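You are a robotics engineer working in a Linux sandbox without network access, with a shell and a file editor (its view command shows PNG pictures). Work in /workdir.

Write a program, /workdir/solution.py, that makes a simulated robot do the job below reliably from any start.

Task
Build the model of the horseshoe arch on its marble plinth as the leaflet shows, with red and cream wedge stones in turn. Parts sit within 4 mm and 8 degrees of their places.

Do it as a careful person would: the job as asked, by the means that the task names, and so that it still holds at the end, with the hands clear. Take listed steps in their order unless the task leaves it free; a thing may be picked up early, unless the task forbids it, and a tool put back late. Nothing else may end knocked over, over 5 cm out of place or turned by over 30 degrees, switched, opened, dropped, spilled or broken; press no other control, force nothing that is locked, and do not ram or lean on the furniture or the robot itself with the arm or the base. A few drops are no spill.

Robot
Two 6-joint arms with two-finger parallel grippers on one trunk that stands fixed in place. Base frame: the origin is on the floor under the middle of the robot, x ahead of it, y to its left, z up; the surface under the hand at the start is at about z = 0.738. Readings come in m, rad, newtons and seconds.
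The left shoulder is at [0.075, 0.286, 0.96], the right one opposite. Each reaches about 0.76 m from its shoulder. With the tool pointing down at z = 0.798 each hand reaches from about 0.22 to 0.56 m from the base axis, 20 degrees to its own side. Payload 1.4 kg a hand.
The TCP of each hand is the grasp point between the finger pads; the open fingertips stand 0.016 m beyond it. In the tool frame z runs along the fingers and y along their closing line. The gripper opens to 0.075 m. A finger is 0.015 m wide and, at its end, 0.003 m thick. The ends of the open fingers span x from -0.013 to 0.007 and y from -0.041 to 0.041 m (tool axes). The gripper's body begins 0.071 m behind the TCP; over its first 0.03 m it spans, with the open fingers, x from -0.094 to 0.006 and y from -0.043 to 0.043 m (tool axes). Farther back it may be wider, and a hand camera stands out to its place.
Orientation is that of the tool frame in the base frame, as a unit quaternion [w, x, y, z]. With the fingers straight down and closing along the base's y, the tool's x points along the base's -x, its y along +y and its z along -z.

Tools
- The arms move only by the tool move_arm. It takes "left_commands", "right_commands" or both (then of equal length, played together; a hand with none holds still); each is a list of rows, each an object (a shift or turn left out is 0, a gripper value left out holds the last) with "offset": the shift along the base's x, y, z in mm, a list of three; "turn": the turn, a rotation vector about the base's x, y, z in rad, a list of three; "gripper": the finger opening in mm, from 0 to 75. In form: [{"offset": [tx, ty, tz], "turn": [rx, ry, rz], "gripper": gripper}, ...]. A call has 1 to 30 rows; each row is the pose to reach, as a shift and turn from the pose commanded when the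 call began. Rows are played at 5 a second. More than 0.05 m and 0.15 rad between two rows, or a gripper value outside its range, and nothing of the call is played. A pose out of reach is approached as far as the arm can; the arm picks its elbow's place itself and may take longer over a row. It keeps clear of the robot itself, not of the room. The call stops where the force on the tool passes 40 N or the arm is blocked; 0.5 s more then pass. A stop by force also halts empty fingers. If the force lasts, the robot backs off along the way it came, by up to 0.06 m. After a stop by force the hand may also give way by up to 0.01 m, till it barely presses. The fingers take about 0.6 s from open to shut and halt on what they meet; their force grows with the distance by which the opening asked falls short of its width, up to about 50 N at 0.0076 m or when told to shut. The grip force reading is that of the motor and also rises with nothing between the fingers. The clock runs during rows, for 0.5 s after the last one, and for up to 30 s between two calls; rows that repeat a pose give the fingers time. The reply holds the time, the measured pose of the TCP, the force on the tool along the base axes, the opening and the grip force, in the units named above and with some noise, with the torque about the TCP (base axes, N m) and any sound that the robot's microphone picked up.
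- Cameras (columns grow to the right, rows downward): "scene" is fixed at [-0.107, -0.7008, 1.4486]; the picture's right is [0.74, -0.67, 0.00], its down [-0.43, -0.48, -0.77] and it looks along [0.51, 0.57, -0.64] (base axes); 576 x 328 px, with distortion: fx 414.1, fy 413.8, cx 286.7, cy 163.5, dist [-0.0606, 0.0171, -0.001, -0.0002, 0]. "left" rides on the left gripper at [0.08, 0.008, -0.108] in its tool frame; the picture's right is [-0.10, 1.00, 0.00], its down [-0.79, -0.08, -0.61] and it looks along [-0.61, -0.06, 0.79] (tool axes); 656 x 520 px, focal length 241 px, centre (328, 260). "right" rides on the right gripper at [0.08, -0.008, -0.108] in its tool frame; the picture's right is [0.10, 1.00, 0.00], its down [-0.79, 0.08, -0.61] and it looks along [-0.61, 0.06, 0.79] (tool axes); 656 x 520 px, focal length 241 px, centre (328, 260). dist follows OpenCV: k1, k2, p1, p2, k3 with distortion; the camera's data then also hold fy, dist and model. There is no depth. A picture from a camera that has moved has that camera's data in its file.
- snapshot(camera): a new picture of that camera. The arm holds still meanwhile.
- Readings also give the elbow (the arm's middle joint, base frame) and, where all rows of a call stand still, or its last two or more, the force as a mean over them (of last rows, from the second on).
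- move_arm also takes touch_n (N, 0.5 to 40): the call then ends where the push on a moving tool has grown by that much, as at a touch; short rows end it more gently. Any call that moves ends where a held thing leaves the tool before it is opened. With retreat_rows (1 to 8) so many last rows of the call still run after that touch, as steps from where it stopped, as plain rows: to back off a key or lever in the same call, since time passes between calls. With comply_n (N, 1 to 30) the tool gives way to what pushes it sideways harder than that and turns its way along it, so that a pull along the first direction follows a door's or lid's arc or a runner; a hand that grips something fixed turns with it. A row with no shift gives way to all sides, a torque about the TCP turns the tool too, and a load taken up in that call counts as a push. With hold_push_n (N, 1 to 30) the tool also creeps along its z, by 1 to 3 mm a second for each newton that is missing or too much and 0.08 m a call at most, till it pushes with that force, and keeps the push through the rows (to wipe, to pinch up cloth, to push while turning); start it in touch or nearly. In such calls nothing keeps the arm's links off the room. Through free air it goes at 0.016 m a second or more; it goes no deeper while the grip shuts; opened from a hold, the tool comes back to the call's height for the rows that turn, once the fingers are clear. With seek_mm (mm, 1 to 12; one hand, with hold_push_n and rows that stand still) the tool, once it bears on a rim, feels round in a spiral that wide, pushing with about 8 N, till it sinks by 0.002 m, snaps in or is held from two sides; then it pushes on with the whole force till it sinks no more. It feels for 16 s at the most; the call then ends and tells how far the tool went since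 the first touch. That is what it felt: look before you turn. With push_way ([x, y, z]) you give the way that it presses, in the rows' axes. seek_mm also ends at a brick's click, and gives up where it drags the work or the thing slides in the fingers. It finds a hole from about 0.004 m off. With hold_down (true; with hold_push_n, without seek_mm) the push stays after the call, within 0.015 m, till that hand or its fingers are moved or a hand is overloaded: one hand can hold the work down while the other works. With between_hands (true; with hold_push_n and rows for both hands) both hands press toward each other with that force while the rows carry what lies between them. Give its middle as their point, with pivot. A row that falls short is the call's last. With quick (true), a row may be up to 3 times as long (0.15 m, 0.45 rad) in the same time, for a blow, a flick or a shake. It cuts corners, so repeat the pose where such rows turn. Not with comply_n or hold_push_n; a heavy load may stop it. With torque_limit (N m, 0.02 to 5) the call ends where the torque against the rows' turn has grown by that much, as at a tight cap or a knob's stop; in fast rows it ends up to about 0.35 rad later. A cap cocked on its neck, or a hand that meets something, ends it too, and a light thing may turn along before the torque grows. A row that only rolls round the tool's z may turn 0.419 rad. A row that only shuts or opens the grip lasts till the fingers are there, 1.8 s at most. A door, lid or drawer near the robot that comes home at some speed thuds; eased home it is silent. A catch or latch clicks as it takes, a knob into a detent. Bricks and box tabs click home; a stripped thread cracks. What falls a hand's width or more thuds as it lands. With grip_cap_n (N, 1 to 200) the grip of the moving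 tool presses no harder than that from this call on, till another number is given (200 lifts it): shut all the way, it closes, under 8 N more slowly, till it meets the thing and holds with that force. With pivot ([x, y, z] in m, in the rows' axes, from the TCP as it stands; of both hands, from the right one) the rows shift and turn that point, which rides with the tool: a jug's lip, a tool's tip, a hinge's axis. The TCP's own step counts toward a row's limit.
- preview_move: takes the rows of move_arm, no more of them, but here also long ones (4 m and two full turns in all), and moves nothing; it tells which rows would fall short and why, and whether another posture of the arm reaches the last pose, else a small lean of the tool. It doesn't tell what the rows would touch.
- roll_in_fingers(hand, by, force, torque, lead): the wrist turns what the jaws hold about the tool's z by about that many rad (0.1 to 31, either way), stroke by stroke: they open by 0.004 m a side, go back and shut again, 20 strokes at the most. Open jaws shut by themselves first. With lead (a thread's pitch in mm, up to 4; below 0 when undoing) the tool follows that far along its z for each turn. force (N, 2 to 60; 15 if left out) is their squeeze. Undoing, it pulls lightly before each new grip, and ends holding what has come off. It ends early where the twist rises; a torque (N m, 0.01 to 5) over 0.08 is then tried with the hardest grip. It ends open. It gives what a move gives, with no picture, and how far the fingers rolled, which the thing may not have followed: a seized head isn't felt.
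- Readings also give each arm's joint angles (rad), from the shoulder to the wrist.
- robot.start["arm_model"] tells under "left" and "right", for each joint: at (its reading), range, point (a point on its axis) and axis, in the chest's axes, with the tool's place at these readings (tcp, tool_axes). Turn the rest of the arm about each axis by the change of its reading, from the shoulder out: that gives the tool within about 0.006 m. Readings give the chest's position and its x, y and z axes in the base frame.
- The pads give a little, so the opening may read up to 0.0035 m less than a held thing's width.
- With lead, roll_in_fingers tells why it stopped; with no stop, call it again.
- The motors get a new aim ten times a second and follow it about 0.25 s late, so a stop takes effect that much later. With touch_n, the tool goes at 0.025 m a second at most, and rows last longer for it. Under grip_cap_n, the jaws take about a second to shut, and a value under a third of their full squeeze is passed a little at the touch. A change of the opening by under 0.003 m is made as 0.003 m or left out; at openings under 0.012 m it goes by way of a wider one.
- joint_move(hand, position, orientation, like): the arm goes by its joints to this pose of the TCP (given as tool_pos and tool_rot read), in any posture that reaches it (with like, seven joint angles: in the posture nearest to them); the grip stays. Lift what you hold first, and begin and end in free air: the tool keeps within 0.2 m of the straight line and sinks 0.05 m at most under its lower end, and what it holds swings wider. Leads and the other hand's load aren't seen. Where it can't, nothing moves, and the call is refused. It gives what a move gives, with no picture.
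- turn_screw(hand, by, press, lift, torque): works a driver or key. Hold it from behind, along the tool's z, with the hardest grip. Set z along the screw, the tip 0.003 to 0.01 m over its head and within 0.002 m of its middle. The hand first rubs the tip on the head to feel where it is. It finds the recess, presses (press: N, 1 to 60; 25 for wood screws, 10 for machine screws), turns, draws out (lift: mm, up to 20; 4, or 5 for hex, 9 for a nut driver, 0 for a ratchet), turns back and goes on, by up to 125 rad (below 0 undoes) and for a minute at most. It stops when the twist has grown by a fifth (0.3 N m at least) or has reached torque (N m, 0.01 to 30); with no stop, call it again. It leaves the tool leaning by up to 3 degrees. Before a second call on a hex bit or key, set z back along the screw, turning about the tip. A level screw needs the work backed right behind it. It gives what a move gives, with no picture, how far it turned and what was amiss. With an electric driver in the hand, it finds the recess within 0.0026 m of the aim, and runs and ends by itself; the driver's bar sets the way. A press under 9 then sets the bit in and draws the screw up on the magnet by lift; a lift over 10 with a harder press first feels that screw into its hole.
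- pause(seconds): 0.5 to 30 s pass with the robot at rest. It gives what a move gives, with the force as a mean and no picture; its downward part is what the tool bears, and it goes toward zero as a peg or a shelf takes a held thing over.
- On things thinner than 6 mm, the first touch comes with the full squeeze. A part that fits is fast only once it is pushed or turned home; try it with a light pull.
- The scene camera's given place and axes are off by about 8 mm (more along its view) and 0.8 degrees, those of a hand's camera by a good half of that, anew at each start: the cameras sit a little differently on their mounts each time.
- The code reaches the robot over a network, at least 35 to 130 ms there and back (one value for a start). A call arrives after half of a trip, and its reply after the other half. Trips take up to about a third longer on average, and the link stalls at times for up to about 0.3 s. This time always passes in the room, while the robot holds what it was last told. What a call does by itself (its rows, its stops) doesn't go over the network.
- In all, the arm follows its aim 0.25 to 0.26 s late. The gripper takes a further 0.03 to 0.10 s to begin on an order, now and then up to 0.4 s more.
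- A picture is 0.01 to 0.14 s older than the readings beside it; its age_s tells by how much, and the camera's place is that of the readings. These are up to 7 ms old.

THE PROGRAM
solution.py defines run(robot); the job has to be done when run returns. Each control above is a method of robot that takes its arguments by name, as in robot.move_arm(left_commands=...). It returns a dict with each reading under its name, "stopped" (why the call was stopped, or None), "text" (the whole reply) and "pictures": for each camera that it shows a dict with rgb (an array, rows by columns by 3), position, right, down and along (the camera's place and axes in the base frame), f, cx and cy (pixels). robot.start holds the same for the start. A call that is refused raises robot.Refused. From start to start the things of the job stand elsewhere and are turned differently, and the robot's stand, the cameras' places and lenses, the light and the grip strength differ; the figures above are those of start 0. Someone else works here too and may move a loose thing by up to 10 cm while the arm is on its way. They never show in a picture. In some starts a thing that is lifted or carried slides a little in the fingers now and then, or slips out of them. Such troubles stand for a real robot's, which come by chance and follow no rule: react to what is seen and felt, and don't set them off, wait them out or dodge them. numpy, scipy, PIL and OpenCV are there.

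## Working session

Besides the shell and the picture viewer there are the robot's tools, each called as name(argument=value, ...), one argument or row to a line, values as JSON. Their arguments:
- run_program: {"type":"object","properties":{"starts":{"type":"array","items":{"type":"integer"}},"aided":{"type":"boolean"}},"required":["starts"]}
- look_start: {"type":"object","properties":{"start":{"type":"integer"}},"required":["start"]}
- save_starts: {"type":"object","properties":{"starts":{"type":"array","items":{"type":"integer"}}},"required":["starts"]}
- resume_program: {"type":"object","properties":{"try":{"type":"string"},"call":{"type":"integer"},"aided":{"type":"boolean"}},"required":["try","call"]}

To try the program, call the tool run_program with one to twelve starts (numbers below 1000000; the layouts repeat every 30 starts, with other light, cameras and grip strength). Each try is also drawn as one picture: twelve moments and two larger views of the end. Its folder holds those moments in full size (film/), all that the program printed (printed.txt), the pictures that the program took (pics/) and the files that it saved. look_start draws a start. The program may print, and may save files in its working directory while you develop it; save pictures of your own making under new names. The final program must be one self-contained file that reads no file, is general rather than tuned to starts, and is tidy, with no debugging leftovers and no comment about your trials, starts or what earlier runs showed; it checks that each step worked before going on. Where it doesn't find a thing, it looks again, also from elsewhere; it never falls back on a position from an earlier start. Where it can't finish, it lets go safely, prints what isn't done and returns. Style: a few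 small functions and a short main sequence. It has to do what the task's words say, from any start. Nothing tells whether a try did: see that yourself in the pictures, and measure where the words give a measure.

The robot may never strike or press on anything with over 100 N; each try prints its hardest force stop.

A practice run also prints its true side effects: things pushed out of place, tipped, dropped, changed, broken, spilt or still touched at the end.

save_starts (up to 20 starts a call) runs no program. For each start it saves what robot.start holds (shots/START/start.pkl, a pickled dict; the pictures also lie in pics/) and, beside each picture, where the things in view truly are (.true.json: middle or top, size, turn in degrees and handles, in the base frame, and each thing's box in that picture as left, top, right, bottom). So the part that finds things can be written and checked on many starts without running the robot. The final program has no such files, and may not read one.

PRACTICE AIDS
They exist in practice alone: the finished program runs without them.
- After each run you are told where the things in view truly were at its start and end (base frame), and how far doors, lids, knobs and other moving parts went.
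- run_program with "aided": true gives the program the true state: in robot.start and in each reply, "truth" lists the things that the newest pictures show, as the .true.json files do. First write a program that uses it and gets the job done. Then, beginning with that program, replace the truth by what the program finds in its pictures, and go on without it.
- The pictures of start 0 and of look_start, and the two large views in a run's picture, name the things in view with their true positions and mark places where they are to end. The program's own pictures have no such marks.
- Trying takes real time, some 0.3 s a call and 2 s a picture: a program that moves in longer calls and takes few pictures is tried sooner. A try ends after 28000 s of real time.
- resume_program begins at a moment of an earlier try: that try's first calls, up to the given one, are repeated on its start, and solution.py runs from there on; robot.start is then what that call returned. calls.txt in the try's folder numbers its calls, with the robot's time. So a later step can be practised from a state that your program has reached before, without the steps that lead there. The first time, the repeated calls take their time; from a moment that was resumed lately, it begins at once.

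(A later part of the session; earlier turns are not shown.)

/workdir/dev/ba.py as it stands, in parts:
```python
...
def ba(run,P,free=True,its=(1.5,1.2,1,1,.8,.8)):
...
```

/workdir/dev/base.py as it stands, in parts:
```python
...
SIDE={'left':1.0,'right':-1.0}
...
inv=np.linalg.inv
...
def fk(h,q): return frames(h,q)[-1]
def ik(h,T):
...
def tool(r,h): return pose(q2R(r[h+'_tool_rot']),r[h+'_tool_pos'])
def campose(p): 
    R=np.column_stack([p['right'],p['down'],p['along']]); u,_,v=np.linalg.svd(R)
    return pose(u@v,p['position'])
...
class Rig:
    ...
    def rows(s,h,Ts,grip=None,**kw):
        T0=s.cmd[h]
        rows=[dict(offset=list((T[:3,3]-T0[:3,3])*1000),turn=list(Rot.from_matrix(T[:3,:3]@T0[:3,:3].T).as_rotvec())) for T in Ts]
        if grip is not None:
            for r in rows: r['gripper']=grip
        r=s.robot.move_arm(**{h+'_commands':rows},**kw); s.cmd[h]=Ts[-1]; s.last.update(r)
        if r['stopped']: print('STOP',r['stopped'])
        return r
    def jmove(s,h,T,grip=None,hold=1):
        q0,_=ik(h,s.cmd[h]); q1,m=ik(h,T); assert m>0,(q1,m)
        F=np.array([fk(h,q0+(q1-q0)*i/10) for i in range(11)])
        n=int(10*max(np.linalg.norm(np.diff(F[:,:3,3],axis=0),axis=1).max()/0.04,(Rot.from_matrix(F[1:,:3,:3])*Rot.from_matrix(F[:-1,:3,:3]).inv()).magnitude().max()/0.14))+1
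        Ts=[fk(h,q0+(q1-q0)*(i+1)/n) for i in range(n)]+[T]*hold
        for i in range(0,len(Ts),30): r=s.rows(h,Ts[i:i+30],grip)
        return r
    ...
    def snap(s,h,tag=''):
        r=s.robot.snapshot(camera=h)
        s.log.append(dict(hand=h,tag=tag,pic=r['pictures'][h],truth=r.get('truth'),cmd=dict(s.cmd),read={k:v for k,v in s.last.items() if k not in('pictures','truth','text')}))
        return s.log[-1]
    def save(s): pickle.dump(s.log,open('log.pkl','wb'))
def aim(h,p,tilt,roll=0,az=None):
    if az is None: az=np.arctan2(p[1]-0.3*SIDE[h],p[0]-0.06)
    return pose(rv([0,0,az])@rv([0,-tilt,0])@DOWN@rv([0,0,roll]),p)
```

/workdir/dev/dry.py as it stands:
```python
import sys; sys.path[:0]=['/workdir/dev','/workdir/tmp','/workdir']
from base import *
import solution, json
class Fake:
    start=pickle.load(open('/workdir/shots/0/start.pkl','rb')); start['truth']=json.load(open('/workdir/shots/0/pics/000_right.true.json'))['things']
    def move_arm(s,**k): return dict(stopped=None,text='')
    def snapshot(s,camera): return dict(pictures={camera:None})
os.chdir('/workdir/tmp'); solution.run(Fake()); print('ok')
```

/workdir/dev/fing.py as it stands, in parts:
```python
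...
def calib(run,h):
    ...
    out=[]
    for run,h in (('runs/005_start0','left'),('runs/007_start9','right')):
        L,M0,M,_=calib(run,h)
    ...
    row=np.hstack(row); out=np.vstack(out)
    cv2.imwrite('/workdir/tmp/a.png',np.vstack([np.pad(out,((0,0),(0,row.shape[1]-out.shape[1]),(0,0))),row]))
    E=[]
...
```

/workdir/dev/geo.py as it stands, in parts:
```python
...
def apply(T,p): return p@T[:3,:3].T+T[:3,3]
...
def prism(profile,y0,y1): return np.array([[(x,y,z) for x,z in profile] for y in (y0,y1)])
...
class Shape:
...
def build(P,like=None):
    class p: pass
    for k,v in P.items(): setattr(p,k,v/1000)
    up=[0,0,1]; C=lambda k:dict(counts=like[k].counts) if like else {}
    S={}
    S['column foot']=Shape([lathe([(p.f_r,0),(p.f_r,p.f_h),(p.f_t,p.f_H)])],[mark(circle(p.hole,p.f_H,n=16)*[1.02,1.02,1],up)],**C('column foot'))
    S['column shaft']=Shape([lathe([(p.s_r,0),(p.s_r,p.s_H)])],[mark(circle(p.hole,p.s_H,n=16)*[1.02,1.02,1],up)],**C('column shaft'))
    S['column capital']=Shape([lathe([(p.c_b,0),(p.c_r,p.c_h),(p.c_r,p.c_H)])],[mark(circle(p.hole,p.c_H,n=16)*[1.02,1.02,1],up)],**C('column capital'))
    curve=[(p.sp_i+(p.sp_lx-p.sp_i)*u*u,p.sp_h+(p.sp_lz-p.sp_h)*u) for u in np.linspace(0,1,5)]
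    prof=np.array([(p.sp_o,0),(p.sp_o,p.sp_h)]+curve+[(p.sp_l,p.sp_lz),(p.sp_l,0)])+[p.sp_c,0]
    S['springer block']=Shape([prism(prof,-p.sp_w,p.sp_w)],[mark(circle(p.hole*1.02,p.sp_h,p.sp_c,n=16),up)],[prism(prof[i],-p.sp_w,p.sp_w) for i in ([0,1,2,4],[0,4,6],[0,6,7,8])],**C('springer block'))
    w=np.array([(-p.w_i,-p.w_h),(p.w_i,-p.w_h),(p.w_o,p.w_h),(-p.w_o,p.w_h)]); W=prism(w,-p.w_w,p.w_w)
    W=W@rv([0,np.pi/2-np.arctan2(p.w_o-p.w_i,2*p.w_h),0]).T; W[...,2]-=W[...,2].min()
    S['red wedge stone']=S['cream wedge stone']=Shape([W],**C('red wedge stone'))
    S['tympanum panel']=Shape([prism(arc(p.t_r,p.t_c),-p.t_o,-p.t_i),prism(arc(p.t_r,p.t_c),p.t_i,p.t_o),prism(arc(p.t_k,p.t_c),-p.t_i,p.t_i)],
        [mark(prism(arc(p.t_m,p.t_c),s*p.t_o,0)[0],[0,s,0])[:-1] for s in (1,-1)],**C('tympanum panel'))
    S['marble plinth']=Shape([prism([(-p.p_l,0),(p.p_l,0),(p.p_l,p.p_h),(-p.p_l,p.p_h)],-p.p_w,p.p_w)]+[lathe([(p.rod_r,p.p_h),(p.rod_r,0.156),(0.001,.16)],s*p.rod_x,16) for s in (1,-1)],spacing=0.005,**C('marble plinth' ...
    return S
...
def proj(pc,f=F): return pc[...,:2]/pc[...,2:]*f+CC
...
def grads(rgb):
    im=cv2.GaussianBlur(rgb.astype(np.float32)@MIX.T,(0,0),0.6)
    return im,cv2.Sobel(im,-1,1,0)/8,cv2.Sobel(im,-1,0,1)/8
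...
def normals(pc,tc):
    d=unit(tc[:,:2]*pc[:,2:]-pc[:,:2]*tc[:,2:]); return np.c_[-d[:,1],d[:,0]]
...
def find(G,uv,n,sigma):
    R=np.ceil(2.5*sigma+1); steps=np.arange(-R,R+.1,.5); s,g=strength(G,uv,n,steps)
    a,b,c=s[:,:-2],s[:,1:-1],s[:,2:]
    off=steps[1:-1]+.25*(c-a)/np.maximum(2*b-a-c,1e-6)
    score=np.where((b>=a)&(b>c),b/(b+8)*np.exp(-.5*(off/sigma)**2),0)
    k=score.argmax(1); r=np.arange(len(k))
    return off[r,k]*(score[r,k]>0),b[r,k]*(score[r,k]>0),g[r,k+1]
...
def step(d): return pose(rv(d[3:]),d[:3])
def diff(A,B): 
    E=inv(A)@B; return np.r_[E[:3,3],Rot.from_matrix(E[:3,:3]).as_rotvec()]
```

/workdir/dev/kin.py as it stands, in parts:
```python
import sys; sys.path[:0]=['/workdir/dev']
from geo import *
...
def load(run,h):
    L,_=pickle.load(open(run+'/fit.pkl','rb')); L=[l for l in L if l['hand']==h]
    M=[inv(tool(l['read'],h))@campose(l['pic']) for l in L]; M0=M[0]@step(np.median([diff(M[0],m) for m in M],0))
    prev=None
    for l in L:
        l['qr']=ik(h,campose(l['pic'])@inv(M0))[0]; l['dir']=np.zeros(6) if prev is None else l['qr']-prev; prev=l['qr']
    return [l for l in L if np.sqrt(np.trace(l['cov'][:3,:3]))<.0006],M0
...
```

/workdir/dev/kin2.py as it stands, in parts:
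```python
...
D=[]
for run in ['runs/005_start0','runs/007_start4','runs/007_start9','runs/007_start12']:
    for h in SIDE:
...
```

```bash
cd /workdir; cat > solution.py <<'E'
import sys; sys.path.insert(0,'/workdir/dev')
from base import *
def run(robot):
    g=Rig(robot); rng=np.random.default_rng(1)
    g.jmove('right',aim('right',[0.25,-0.45,1.0],0.1))
    h='left'
    A=aim(h,[0.47,0.17,0.93],0.3); g.jmove(h,A)
    dec=lambda n,e=0:[(-1)**i*(1-(1-e)*i/n) for i in range(n)]
    pats={'a':([7,10,-14,12,9,9],dec(10)),'b':([7,10,12,12,9,9],dec(10)),'c':([11,14,-22,18,12,12],dec(12)),'d':([7,9,-12,11,8,8],list(np.repeat(dec(8),2))),'e':([7,10,-14,12,9,9],dec(6)),'f':([9,12,-16,14,10,10],dec(20)),'g':([6,10,12,-14,8,8],dec(10))}
    for rep in range(12):
        for name,(amp,p) in pats.items():
            B=A.copy(); B[:3,3]+=rng.normal(0,.002,3); q=ik(h,B)[0]
            g.rows(h,[B]+[fk(h,q+np.array(amp)/1000*a) for a in p]+[B]); g.snap(h,name)
    g.save()
E
python3 dev/dry.py | tail -3; cat > dev/dith.py <<'E'
import sys; sys.path[:0]=['dev']
from ba import *
from kin import *
import io,contextlib
R=sys.argv[1]; h='left'
with contextlib.redirect_stdout(io.StringIO()): ba(R,pickle.load(open('tmp/P.pkl','rb')),free=False,its=(1.2,1,.8))
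L,_=pickle.load(open(R+'/fit.pkl','rb'))
M=[inv(tool(l['read'],h))@campose(l['pic']) for l in L]; M0=M[0]@step(np.median([diff(M[0],m) for m in M],0))
D=np.array([np.r_[(ik(h,l['cam']@inv(M0))[0]-ik(h,l['cmd'][h])[0])*1e3,((l['cam']@inv(M0))[:3,3]-l['cmd'][h][:3,3])*1e4,((l['cam']@inv(M0))[:3,3]-tool(l['read'],h)[:3,3])*1e4] for l in L]); D-=D.mean(0)
for t in sorted({l['tag'] for l in L}): print(t,D[[l['tag']==t for l in L]].std(0))
E
```

```text
ok
```

run_program(
  starts=[4],
  aided=true,
)

```text
start 4: the program ran to its end; ended at 297 s after 170 calls; force stops 0; side effects: none; picture: runs/009_start4/film.png
truly, at the start (base frame, m): marble plinth middle [0.507, 0.058, 0.818], turned -92.0 degrees; column foot middle [0.471, 0.549, 0.746], turned -80.0 degrees; column shaft middle [0.317, 0.328, 0.773], turned 56.0 degrees; column capital middle [0.509, 0.335, 0.75], turned -128.0 degrees; springer block middle [0.548, 0.508, 0.756], turned 34.0 degrees; column foot middle [0.507, -0.136, 0.746], turned 99.0 degrees; column shaft middle [0.563, -0.335, 0.773], turned -106.0 degrees; column capital middle [0.531, -0.235, 0.75], turned -58.0 degrees; springer block middle [0.547, -0.422, 0.756], turned 55.0 degrees; tympanum panel middle [0.402, 0.367, 0.782], turned 115.0 degrees; red wedge stone middle [0.352, 0.208, 0.75], turned -102.0 degrees; cream wedge stone middle [0.422, -0.156, 0.75], turned -109.0 degrees; red wedge stone middle [0.513, 0.243, 0.75], turned -79.0 degrees; cream wedge stone middle [0.337, -0.234, 0.75], turned -104.0 degrees; red wedge stone middle [0.367, 0.005, 0.75], turned -83.0 degrees; cream wedge stone middle [0.413, 0.229, 0.75], turned -95.0 degrees
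truly, at the end (base frame, m): marble plinth middle [0.507, 0.058, 0.818], turned -92.0 degrees; column foot middle [0.471, 0.549, 0.746], turned -80.0 degrees; column shaft middle [0.317, 0.328, 0.773], turned 56.0 degrees; column capital middle [0.509, 0.335, 0.75], turned -128.0 degrees; springer block middle [0.548, 0.508, 0.756], turned 34.0 degrees; column foot middle [0.507, -0.136, 0.746], turned 99.0 degrees; column shaft middle [0.563, -0.335, 0.773], turned -106.0 degrees; column capital middle [0.531, -0.235, 0.75], turned -58.0 degrees; springer block middle [0.547, -0.422, 0.756], turned 55.0 degrees; tympanum panel middle [0.402, 0.367, 0.782], turned 115.0 degrees; red wedge stone middle [0.352, 0.208, 0.75], turned -102.0 degrees; cream wedge stone middle [0.422, -0.156, 0.75], turned -109.0 degrees; red wedge stone middle [0.513, 0.243, 0.75], turned -79.0 degrees; cream wedge stone middle [0.337, -0.234, 0.75], turned -104.0 degrees; red wedge stone middle [0.367, 0.005, 0.75], turned -83.0 degrees; cream wedge stone middle [0.413, 0.229, 0.75], turned -95.0 degrees
```

```bash
cd /workdir; export OMP_NUM_THREADS=1; R=$(ls -d runs/*_start4 | tail -1); python3 dev/fitcams.py $R >/dev/null 2>&1; python3 dev/dith.py $R
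```

```text
a [   1.6    1.7    2.9    3.2    1.8    1.6    2.5    5.9    4.4    1.4    4.2    1.1]
b [   1.3    1.6    3.5    3.0    1.2    1.6    3.8    5.2    9.5    2.4    4.6    1.9]
c [   0.9    1.6    3.1    2.4    1.2    1.3    3.7    3.0    7.8    1.1    4.1    1.5]
d [   1.1    2.5    2.3    1.8    1.6    1.7    4.1    5.2    8.2    1.7    5.1    1.5]
e [   1.5    2.5    3.1    2.4    1.4    1.6    6.6    5.3    7.9    2.1    5.3    1.4]
f [   1.0    1.1    1.6    1.3    1.2    2.0    2.0    3.6    5.5    1.2    3.7    1.1]
g [   1.7    2.4    3.8    3.4    1.9    1.0    3.8    5.7   10.1    2.0    6.4    0.9]
```

```bash
cd /workdir; export OMP_NUM_THREADS=1
cat > dev/fing2.py <<'E'
from fing import *
D=[]
for run in ['runs/005_start0','runs/007_start4','runs/007_start9','runs/007_start12']:
    for h in SIDE:
        L,M0,M,_=calib(run,h); D.append((grads(np.mean([l['pic']['rgb'] for l in L],0)),M))
V0=np.array([(4,23.5,-42),(4,9.5,-8),(5,4.5,16),(5,1.5,16),(-6,1.5,16),(-18,1.5,3),(-48,5,-26)],float)
seg=[(0,12),(1,12),(2,3),(3,3),(4,5),(5,10)]
def pts(V):
    P=np.concatenate([V[i]+(V[i+1]-V[i])*np.linspace(.2,.8,n)[:,None] for i,n in seg])/1000+[0,.0375,0]; T=np.concatenate([np.tile(V[i+1]-V[i],(n,1)) for i,n in seg])
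    return np.r_[P,P*[1,-1,1]],np.r_[T,T*[1,-1,1]]
x=np.zeros(21+48); sd=np.r_[np.tile([.01,3,1],7),np.tile([1,1,1,2,2,2],8)]; sd[[8,11,14]]=.5
for sg in (3,2,1.5,1,1):
    P,T=pts(V0+x[:21].reshape(7,3)); obs=[]
    for k,(G,M) in enumerate(D):
        C=inv(M@step(x[21+6*k:27+6*k]/1000)); pc=apply(C,P); n=normals(pc,T@C[:3,:3].T); off,s,g=find(G,proj(pc),n,sg); obs.append((proj(pc)+n*(off+.16*g[:,0]/(s+1e-3))[:,None],n))
    def res(x):
        P,_=pts(V0+x[:21].reshape(7,3))
        return np.concatenate([((proj(apply(inv(M@step(x[21+6*k:27+6*k]/1000)),P))-obs[k][0])*obs[k][1]).sum(1)/.3 for k,(G,M) in enumerate(D)]+[x/sd])
    x=least_squares(res,x,loss='soft_l1').x
print(V0+x[:21].reshape(7,3),x[21:].reshape(8,6)[:,:3].T,np.median(np.abs(res(x)[:-69]))*.3,sep='\n'); print(res(x)[:-69].reshape(8,2,-1).mean(0)*.3)
print({str((p['f'],p.get('dist'),p['rgb'].shape)) for i in range(30) for h,p in pickle.load(open(f'shots/{i}/start.pkl','rb'))['pictures'].items() if h!='scene'})
E
python3 dev/fing2.py; python3 - <<'E'
s=open('/workdir/dev/geo.py').read()
s=s.replace("Shape([prism([(-p.p_l,0),(p.p_l,0),(p.p_l,p.p_h),(-p.p_l,p.p_h)],-p.p_w,p.p_w)]","Shape([np.array([[(a*(p.p_l-d),b*(p.p_w-d),z) for a,b in ((1,1),(-1,1),(-1,-1),(1,-1))] for d,z in ((0,0),(0,p.p_h),(P.get('p_b',1.5)/1000,P.get('p_H',22)/1000))])]")
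open('/workdir/dev/geo.py','w').write(s)
import sys; sys.path[:0]=['/workdir/dev']
from ba import *
import io,contextlib
P=pickle.load(open('tmp/P.pkl','rb')); P.update(p_l=130,p_w=50,p_h=19.5,p_b=2,p_H=22,t_k=55)
for r in ('runs/007_start9','runs/007_start12','runs/009_start4'):
    with contextlib.redirect_stdout(io.StringIO()): Q=ba(r,P,its=(1,.8,.7,.6,.6))
    print({k:round(float(v),2) for k,v in Q.items() if k[:2] in('p_','ro','t_')})
L,_=pickle.load(open('runs/009_start4/fit.pkl','rb'))
cv2.imwrite('tmp/a.png',cv2.resize(L[0]['pic']['rgb'][60:360,20:320,::-1][::-1,::-1],None,fx=3,fy=3,interpolation=cv2.INTER_CUBIC))
E
```

```text
[[   4.0   22.3  -42.1]
 [   4.0    8.6   -9.4]
 [   5.0    3.1   16.5]
 [   5.0    0.3   15.6]
 [  -6.0    0.4   16.5]
 [ -18.0    0.5    3.7]
 [ -48.0    2.9  -26.5]]
[[   0.4   -0.3   -0.5   -0.5    0.3    0.2    0.3   -0.7]
 [   1.1    0.2    0.3    0.3   -0.1    0.1   -0.1    0.3]
 [  -1.2   -0.3    0.6   -0.0    0.7    0.3    0.0   -0.1]]
0.04774892032135337
[[  -0.0    0.0   -0.0    0.0    0.0    0.0   -0.0   -0.0    0.0   -0.0   -0.0    0.0   -0.0   -0.0   -0.0   -0.0   -0.0   -0.0   -0.0   -0.0   -0.0    0.0    0.0    0.0    0.0   -0.1    0.1    0.0
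    -0.0    0.0   -0.0   -0.0   -0.0   -0.0    0.1   -0.0   -0.0   -0.0   -0.0    0.0   -0.0   -0.0   -0.0   -0.0    0.0]
 [   0.0   -0.0    0.0    0.0    0.0   -0.0    0.0    0.0   -0.0   -0.0    0.0   -0.0   -0.0    0.0   -0.0   -0.0   -0.0   -0.0   -0.0   -0.0   -0.0   -0.0    0.0   -0.0   -0.0    0.1   -0.1    0.0
     0.0    0.0   -0.0    0.0   -0.1    0.0   -0.0    0.0    0.0   -0.0    0.0    0.0    0.0   -0.0   -0.0   -0.0   -0.0]]
{'(240.9, None, (520, 656, 3))'}
{'t_r': 61.32, 't_c': 27.3, 't_o': 18.47, 't_i': 15.54, 't_k': 54.56, 't_m': 56.73, 'p_l': 129.71, 'p_w': 49.35, 'p_h': 20.17, 'rod_x': 72.05, 'rod_r': 3.06, 'p_b': 0.51, 'p_H': 21.06}
{'t_r': 61.52, 't_c': 27.35, 't_o': 18.45, 't_i': 16.08, 't_k': 55.16, 't_m': 56.78, 'p_l': 129.51, 'p_w': 49.11, 'p_h': 21.63, 'rod_x': 71.96, 'rod_r': 3.0, 'p_b': -0.08, 'p_H': 21.05}
{'t_r': 61.45, 't_c': 27.37, 't_o': 18.41, 't_i': 15.85, 't_k': 55.0, 't_m': 56.65, 'p_l': 129.84, 'p_w': 49.08, 'p_h': 21.21, 'rod_x': 72.17, 'rod_r': 2.85, 'p_b': -0.31, 'p_H': 20.68}
```

View /workdir/tmp/a.png

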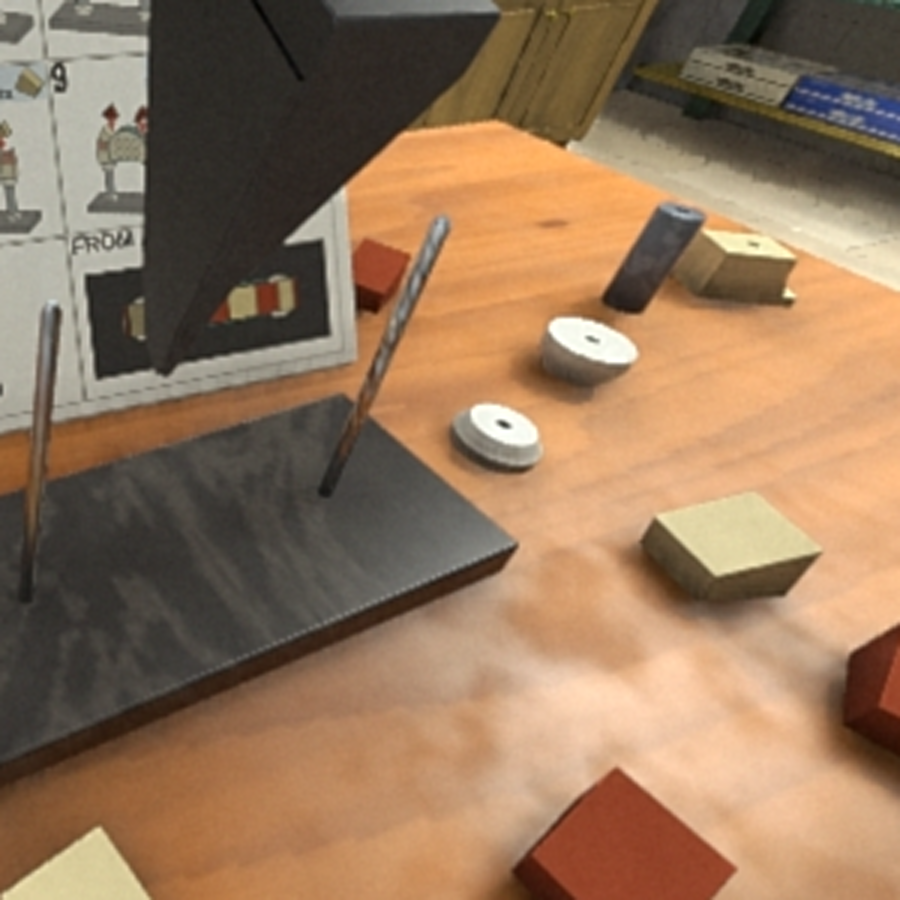

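```bash
cd /workdir && ls && cat dev/base.py && cat solution.py
```

```text
dev
pics
runs
shots
solution.py
start0
tmp
"""dev helpers: kinematics, simple motion, logging"""
import numpy as np, pickle, time, os
from scipy.spatial.transform import Rotation as Rot
np.set_printoptions(precision=4,suppress=True,linewidth=200)
SIDE={'left':1.0,'right':-1.0}
LO=np.array([-2.583,-1.535,0.035,-1.535,0.035,-2.059]); HI=np.array([3.019,2.059,3.054,1.535,3.106,2.059])
def rv(w): return Rot.from_rotvec(w).as_matrix()
def q2R(q): return Rot.from_quat([q[1],q[2],q[3],q[0]]).as_matrix()
def pose(R=np.eye(3),p=(0,0,0)):
    T=np.eye(4); T[:3,:3]=R; T[:3,3]=p; return T
inv=np.linalg.inv
UP,FORE,BEND,WR,HAND,OFF=0.264,0.25224,0.24018,0.074,0.1663,0.044
def frames(h,q):
    s=SIDE[h]
    T=pose(rv([0,0,-s*q[0]]),[0.06,0.3*s,0.96]); F=[T]
    T=T@pose(rv([0,q[1],0]),[0.02,0,0]); F.append(T)
    T=T@pose(rv([0,q[2],0]),[0,0,UP]); F.append(T)
    T=T@pose(rv([0,q[3],0]),[-0.06,0,0.245]); F.append(T)
    T=T@pose(rv([-s*(q[4]-np.pi/2),0,0]),[0,0,WR]); F.append(T)
    T=T@pose(rv([0,0,-s*q[5]])); F.append(T)
    F.append(T@pose(p=[OFF,0,HAND])); return F
def fk(h,q): return frames(h,q)[-1]
def ik(h,T):
    s=SIDE[h]; x,z=T[...,:3,0],T[...,:3,2]
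    w=T[...,:3,3]-OFF*x-HAND*z-[0.06,0.3*s,0.96]
    az=np.arctan2(w[...,1],w[...,0]); c,n=np.cos(az),np.sin(az)
    zr,zt=z[...,0]*c+z[...,1]*n,-z[...,0]*n+z[...,1]*c
    pitch=np.arctan2(zr,z[...,2])%(2*np.pi)
    r=np.hypot(w[...,0],w[...,1])-0.02-WR*np.sin(pitch); hh=w[...,2]-WR*np.cos(pitch)
    d=np.hypot(r,hh)
    el=np.arccos(np.clip((d*d-UP**2-FORE**2)/(2*UP*FORE),-1,1))
    sh=np.arctan2(r,hh)-np.arctan2(FORE*np.sin(el),UP+FORE*np.cos(el))
    x5=np.stack([np.cos(pitch)*c,np.cos(pitch)*n,-np.sin(pitch)],-1)
    roll=np.arctan2((np.cross(x5,x)*z).sum(-1),(x5*x).sum(-1))
    q=np.stack([-s*az,sh,el+BEND,pitch-sh-el-BEND,np.pi/2+s*np.arcsin(zt),-s*roll],-1)
    return q,np.minimum(np.minimum(q-LO,HI-q).min(-1),(UP+FORE-d)*10)
def joints(r,h): return np.delete(r[h+'_joint angles'],2)
def tool(r,h): return pose(q2R(r[h+'_tool_rot']),r[h+'_tool_pos'])
def campose(p): 
    R=np.column_stack([p['right'],p['down'],p['along']]); u,_,v=np.linalg.svd(R)
    return pose(u@v,p['position'])
DOWN=np.diag([-1.,1,-1])
class Rig:
    def __init__(s,robot):
        s.robot=robot; s.last=dict(robot.start); s.cmd={h:tool(s.last,h) for h in SIDE}; s.log=[]
    def rows(s,h,Ts,grip=None,**kw):
        T0=s.cmd[h]
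        rows=[dict(offset=list((T[:3,3]-T0[:3,3])*1000),turn=list(Rot.from_matrix(T[:3,:3]@T0[:3,:3].T).as_rotvec())) for T in Ts]
        if grip is not None:
            for r in rows: r['gripper']=grip
        r=s.robot.move_arm(**{h+'_commands':rows},**kw); s.cmd[h]=Ts[-1]; s.last.update(r)
        if r['stopped']: print('STOP',r['stopped'])
        return r
    def jmove(s,h,T,grip=None,hold=1):
        q0,_=ik(h,s.cmd[h]); q1,m=ik(h,T); assert m>0,(q1,m)
        F=np.array([fk(h,q0+(q1-q0)*i/10) for i in range(11)])
        n=int(10*max(np.linalg.norm(np.diff(F[:,:3,3],axis=0),axis=1).max()/0.04,(Rot.from_matrix(F[1:,:3,:3])*Rot.from_matrix(F[:-1,:3,:3]).inv()).magnitude().max()/0.14))+1
        Ts=[fk(h,q0+(q1-q0)*(i+1)/n) for i in range(n)]+[T]*hold
        for i in range(0,len(Ts),30): r=s.rows(h,Ts[i:i+30],grip)
        return r
    def lmove(s,h,T,step=0.02,grip=None,hold=1,**kw):
        T0=s.cmd[h]; d=T[:3,3]-T0[:3,3]; w=Rot.from_matrix(T[:3,:3]@T0[:3,:3].T).as_rotvec()
        n=int(max(np.linalg.norm(d)/step,np.linalg.norm(w)/0.12))+1
        Ts=[pose(rv(w*(i+1)/n)@T0[:3,:3],T0[:3,3]+d*(i+1)/n) for i in range(n)]+[T]*hold
        for i in range(0,len(Ts),30): r=s.rows(h,Ts[i:i+30],grip,**kw)
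        return r
    def snap(s,h,tag=''):
        r=s.robot.snapshot(camera=h)
        s.log.append(dict(hand=h,tag=tag,pic=r['pictures'][h],truth=r.get('truth'),cmd=dict(s.cmd),read={k:v for k,v in s.last.items() if k not in('pictures','truth','text')}))
        return s.log[-1]
    def save(s): pickle.dump(s.log,open('log.pkl','wb'))
def aim(h,p,tilt,roll=0,az=None):
    if az is None: az=np.arctan2(p[1]-0.3*SIDE[h],p[0]-0.06)
    return pose(rv([0,0,az])@rv([0,-tilt,0])@DOWN@rv([0,0,roll]),p)
import sys; sys.path.insert(0,'/workdir/dev')
from base import *
def run(robot):
    g=Rig(robot); rng=np.random.default_rng(1)
    g.jmove('right',aim('right',[0.25,-0.45,1.0],0.1))
    h='left'
    A=aim(h,[0.47,0.17,0.93],0.3); g.jmove(h,A)
    dec=lambda n,e=0:[(-1)**i*(1-(1-e)*i/n) for i in range(n)]
    pats={'a':([7,10,-14,12,9,9],dec(10)),'b':([7,10,12,12,9,9],dec(10)),'c':([11,14,-22,18,12,12],dec(12)),'d':([7,9,-12,11,8,8],list(np.repeat(dec(8),2))),'e':([7,10,-14,12,9,9],dec(6)),'f':([9,12,-16,14,10,10],dec(20)),'g':([6,10,12,-14,8,8],dec(10))}
    for rep in range(12):
        for name,(amp,p) in pats.items():
            B=A.copy(); B[:3,3]+=rng.normal(0,.002,3); q=ik(h,B)[0]
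            g.rows(h,[B]+[fk(h,q+np.array(amp)/1000*a) for a in p]+[B]); g.snap(h,name)
    g.save()
```

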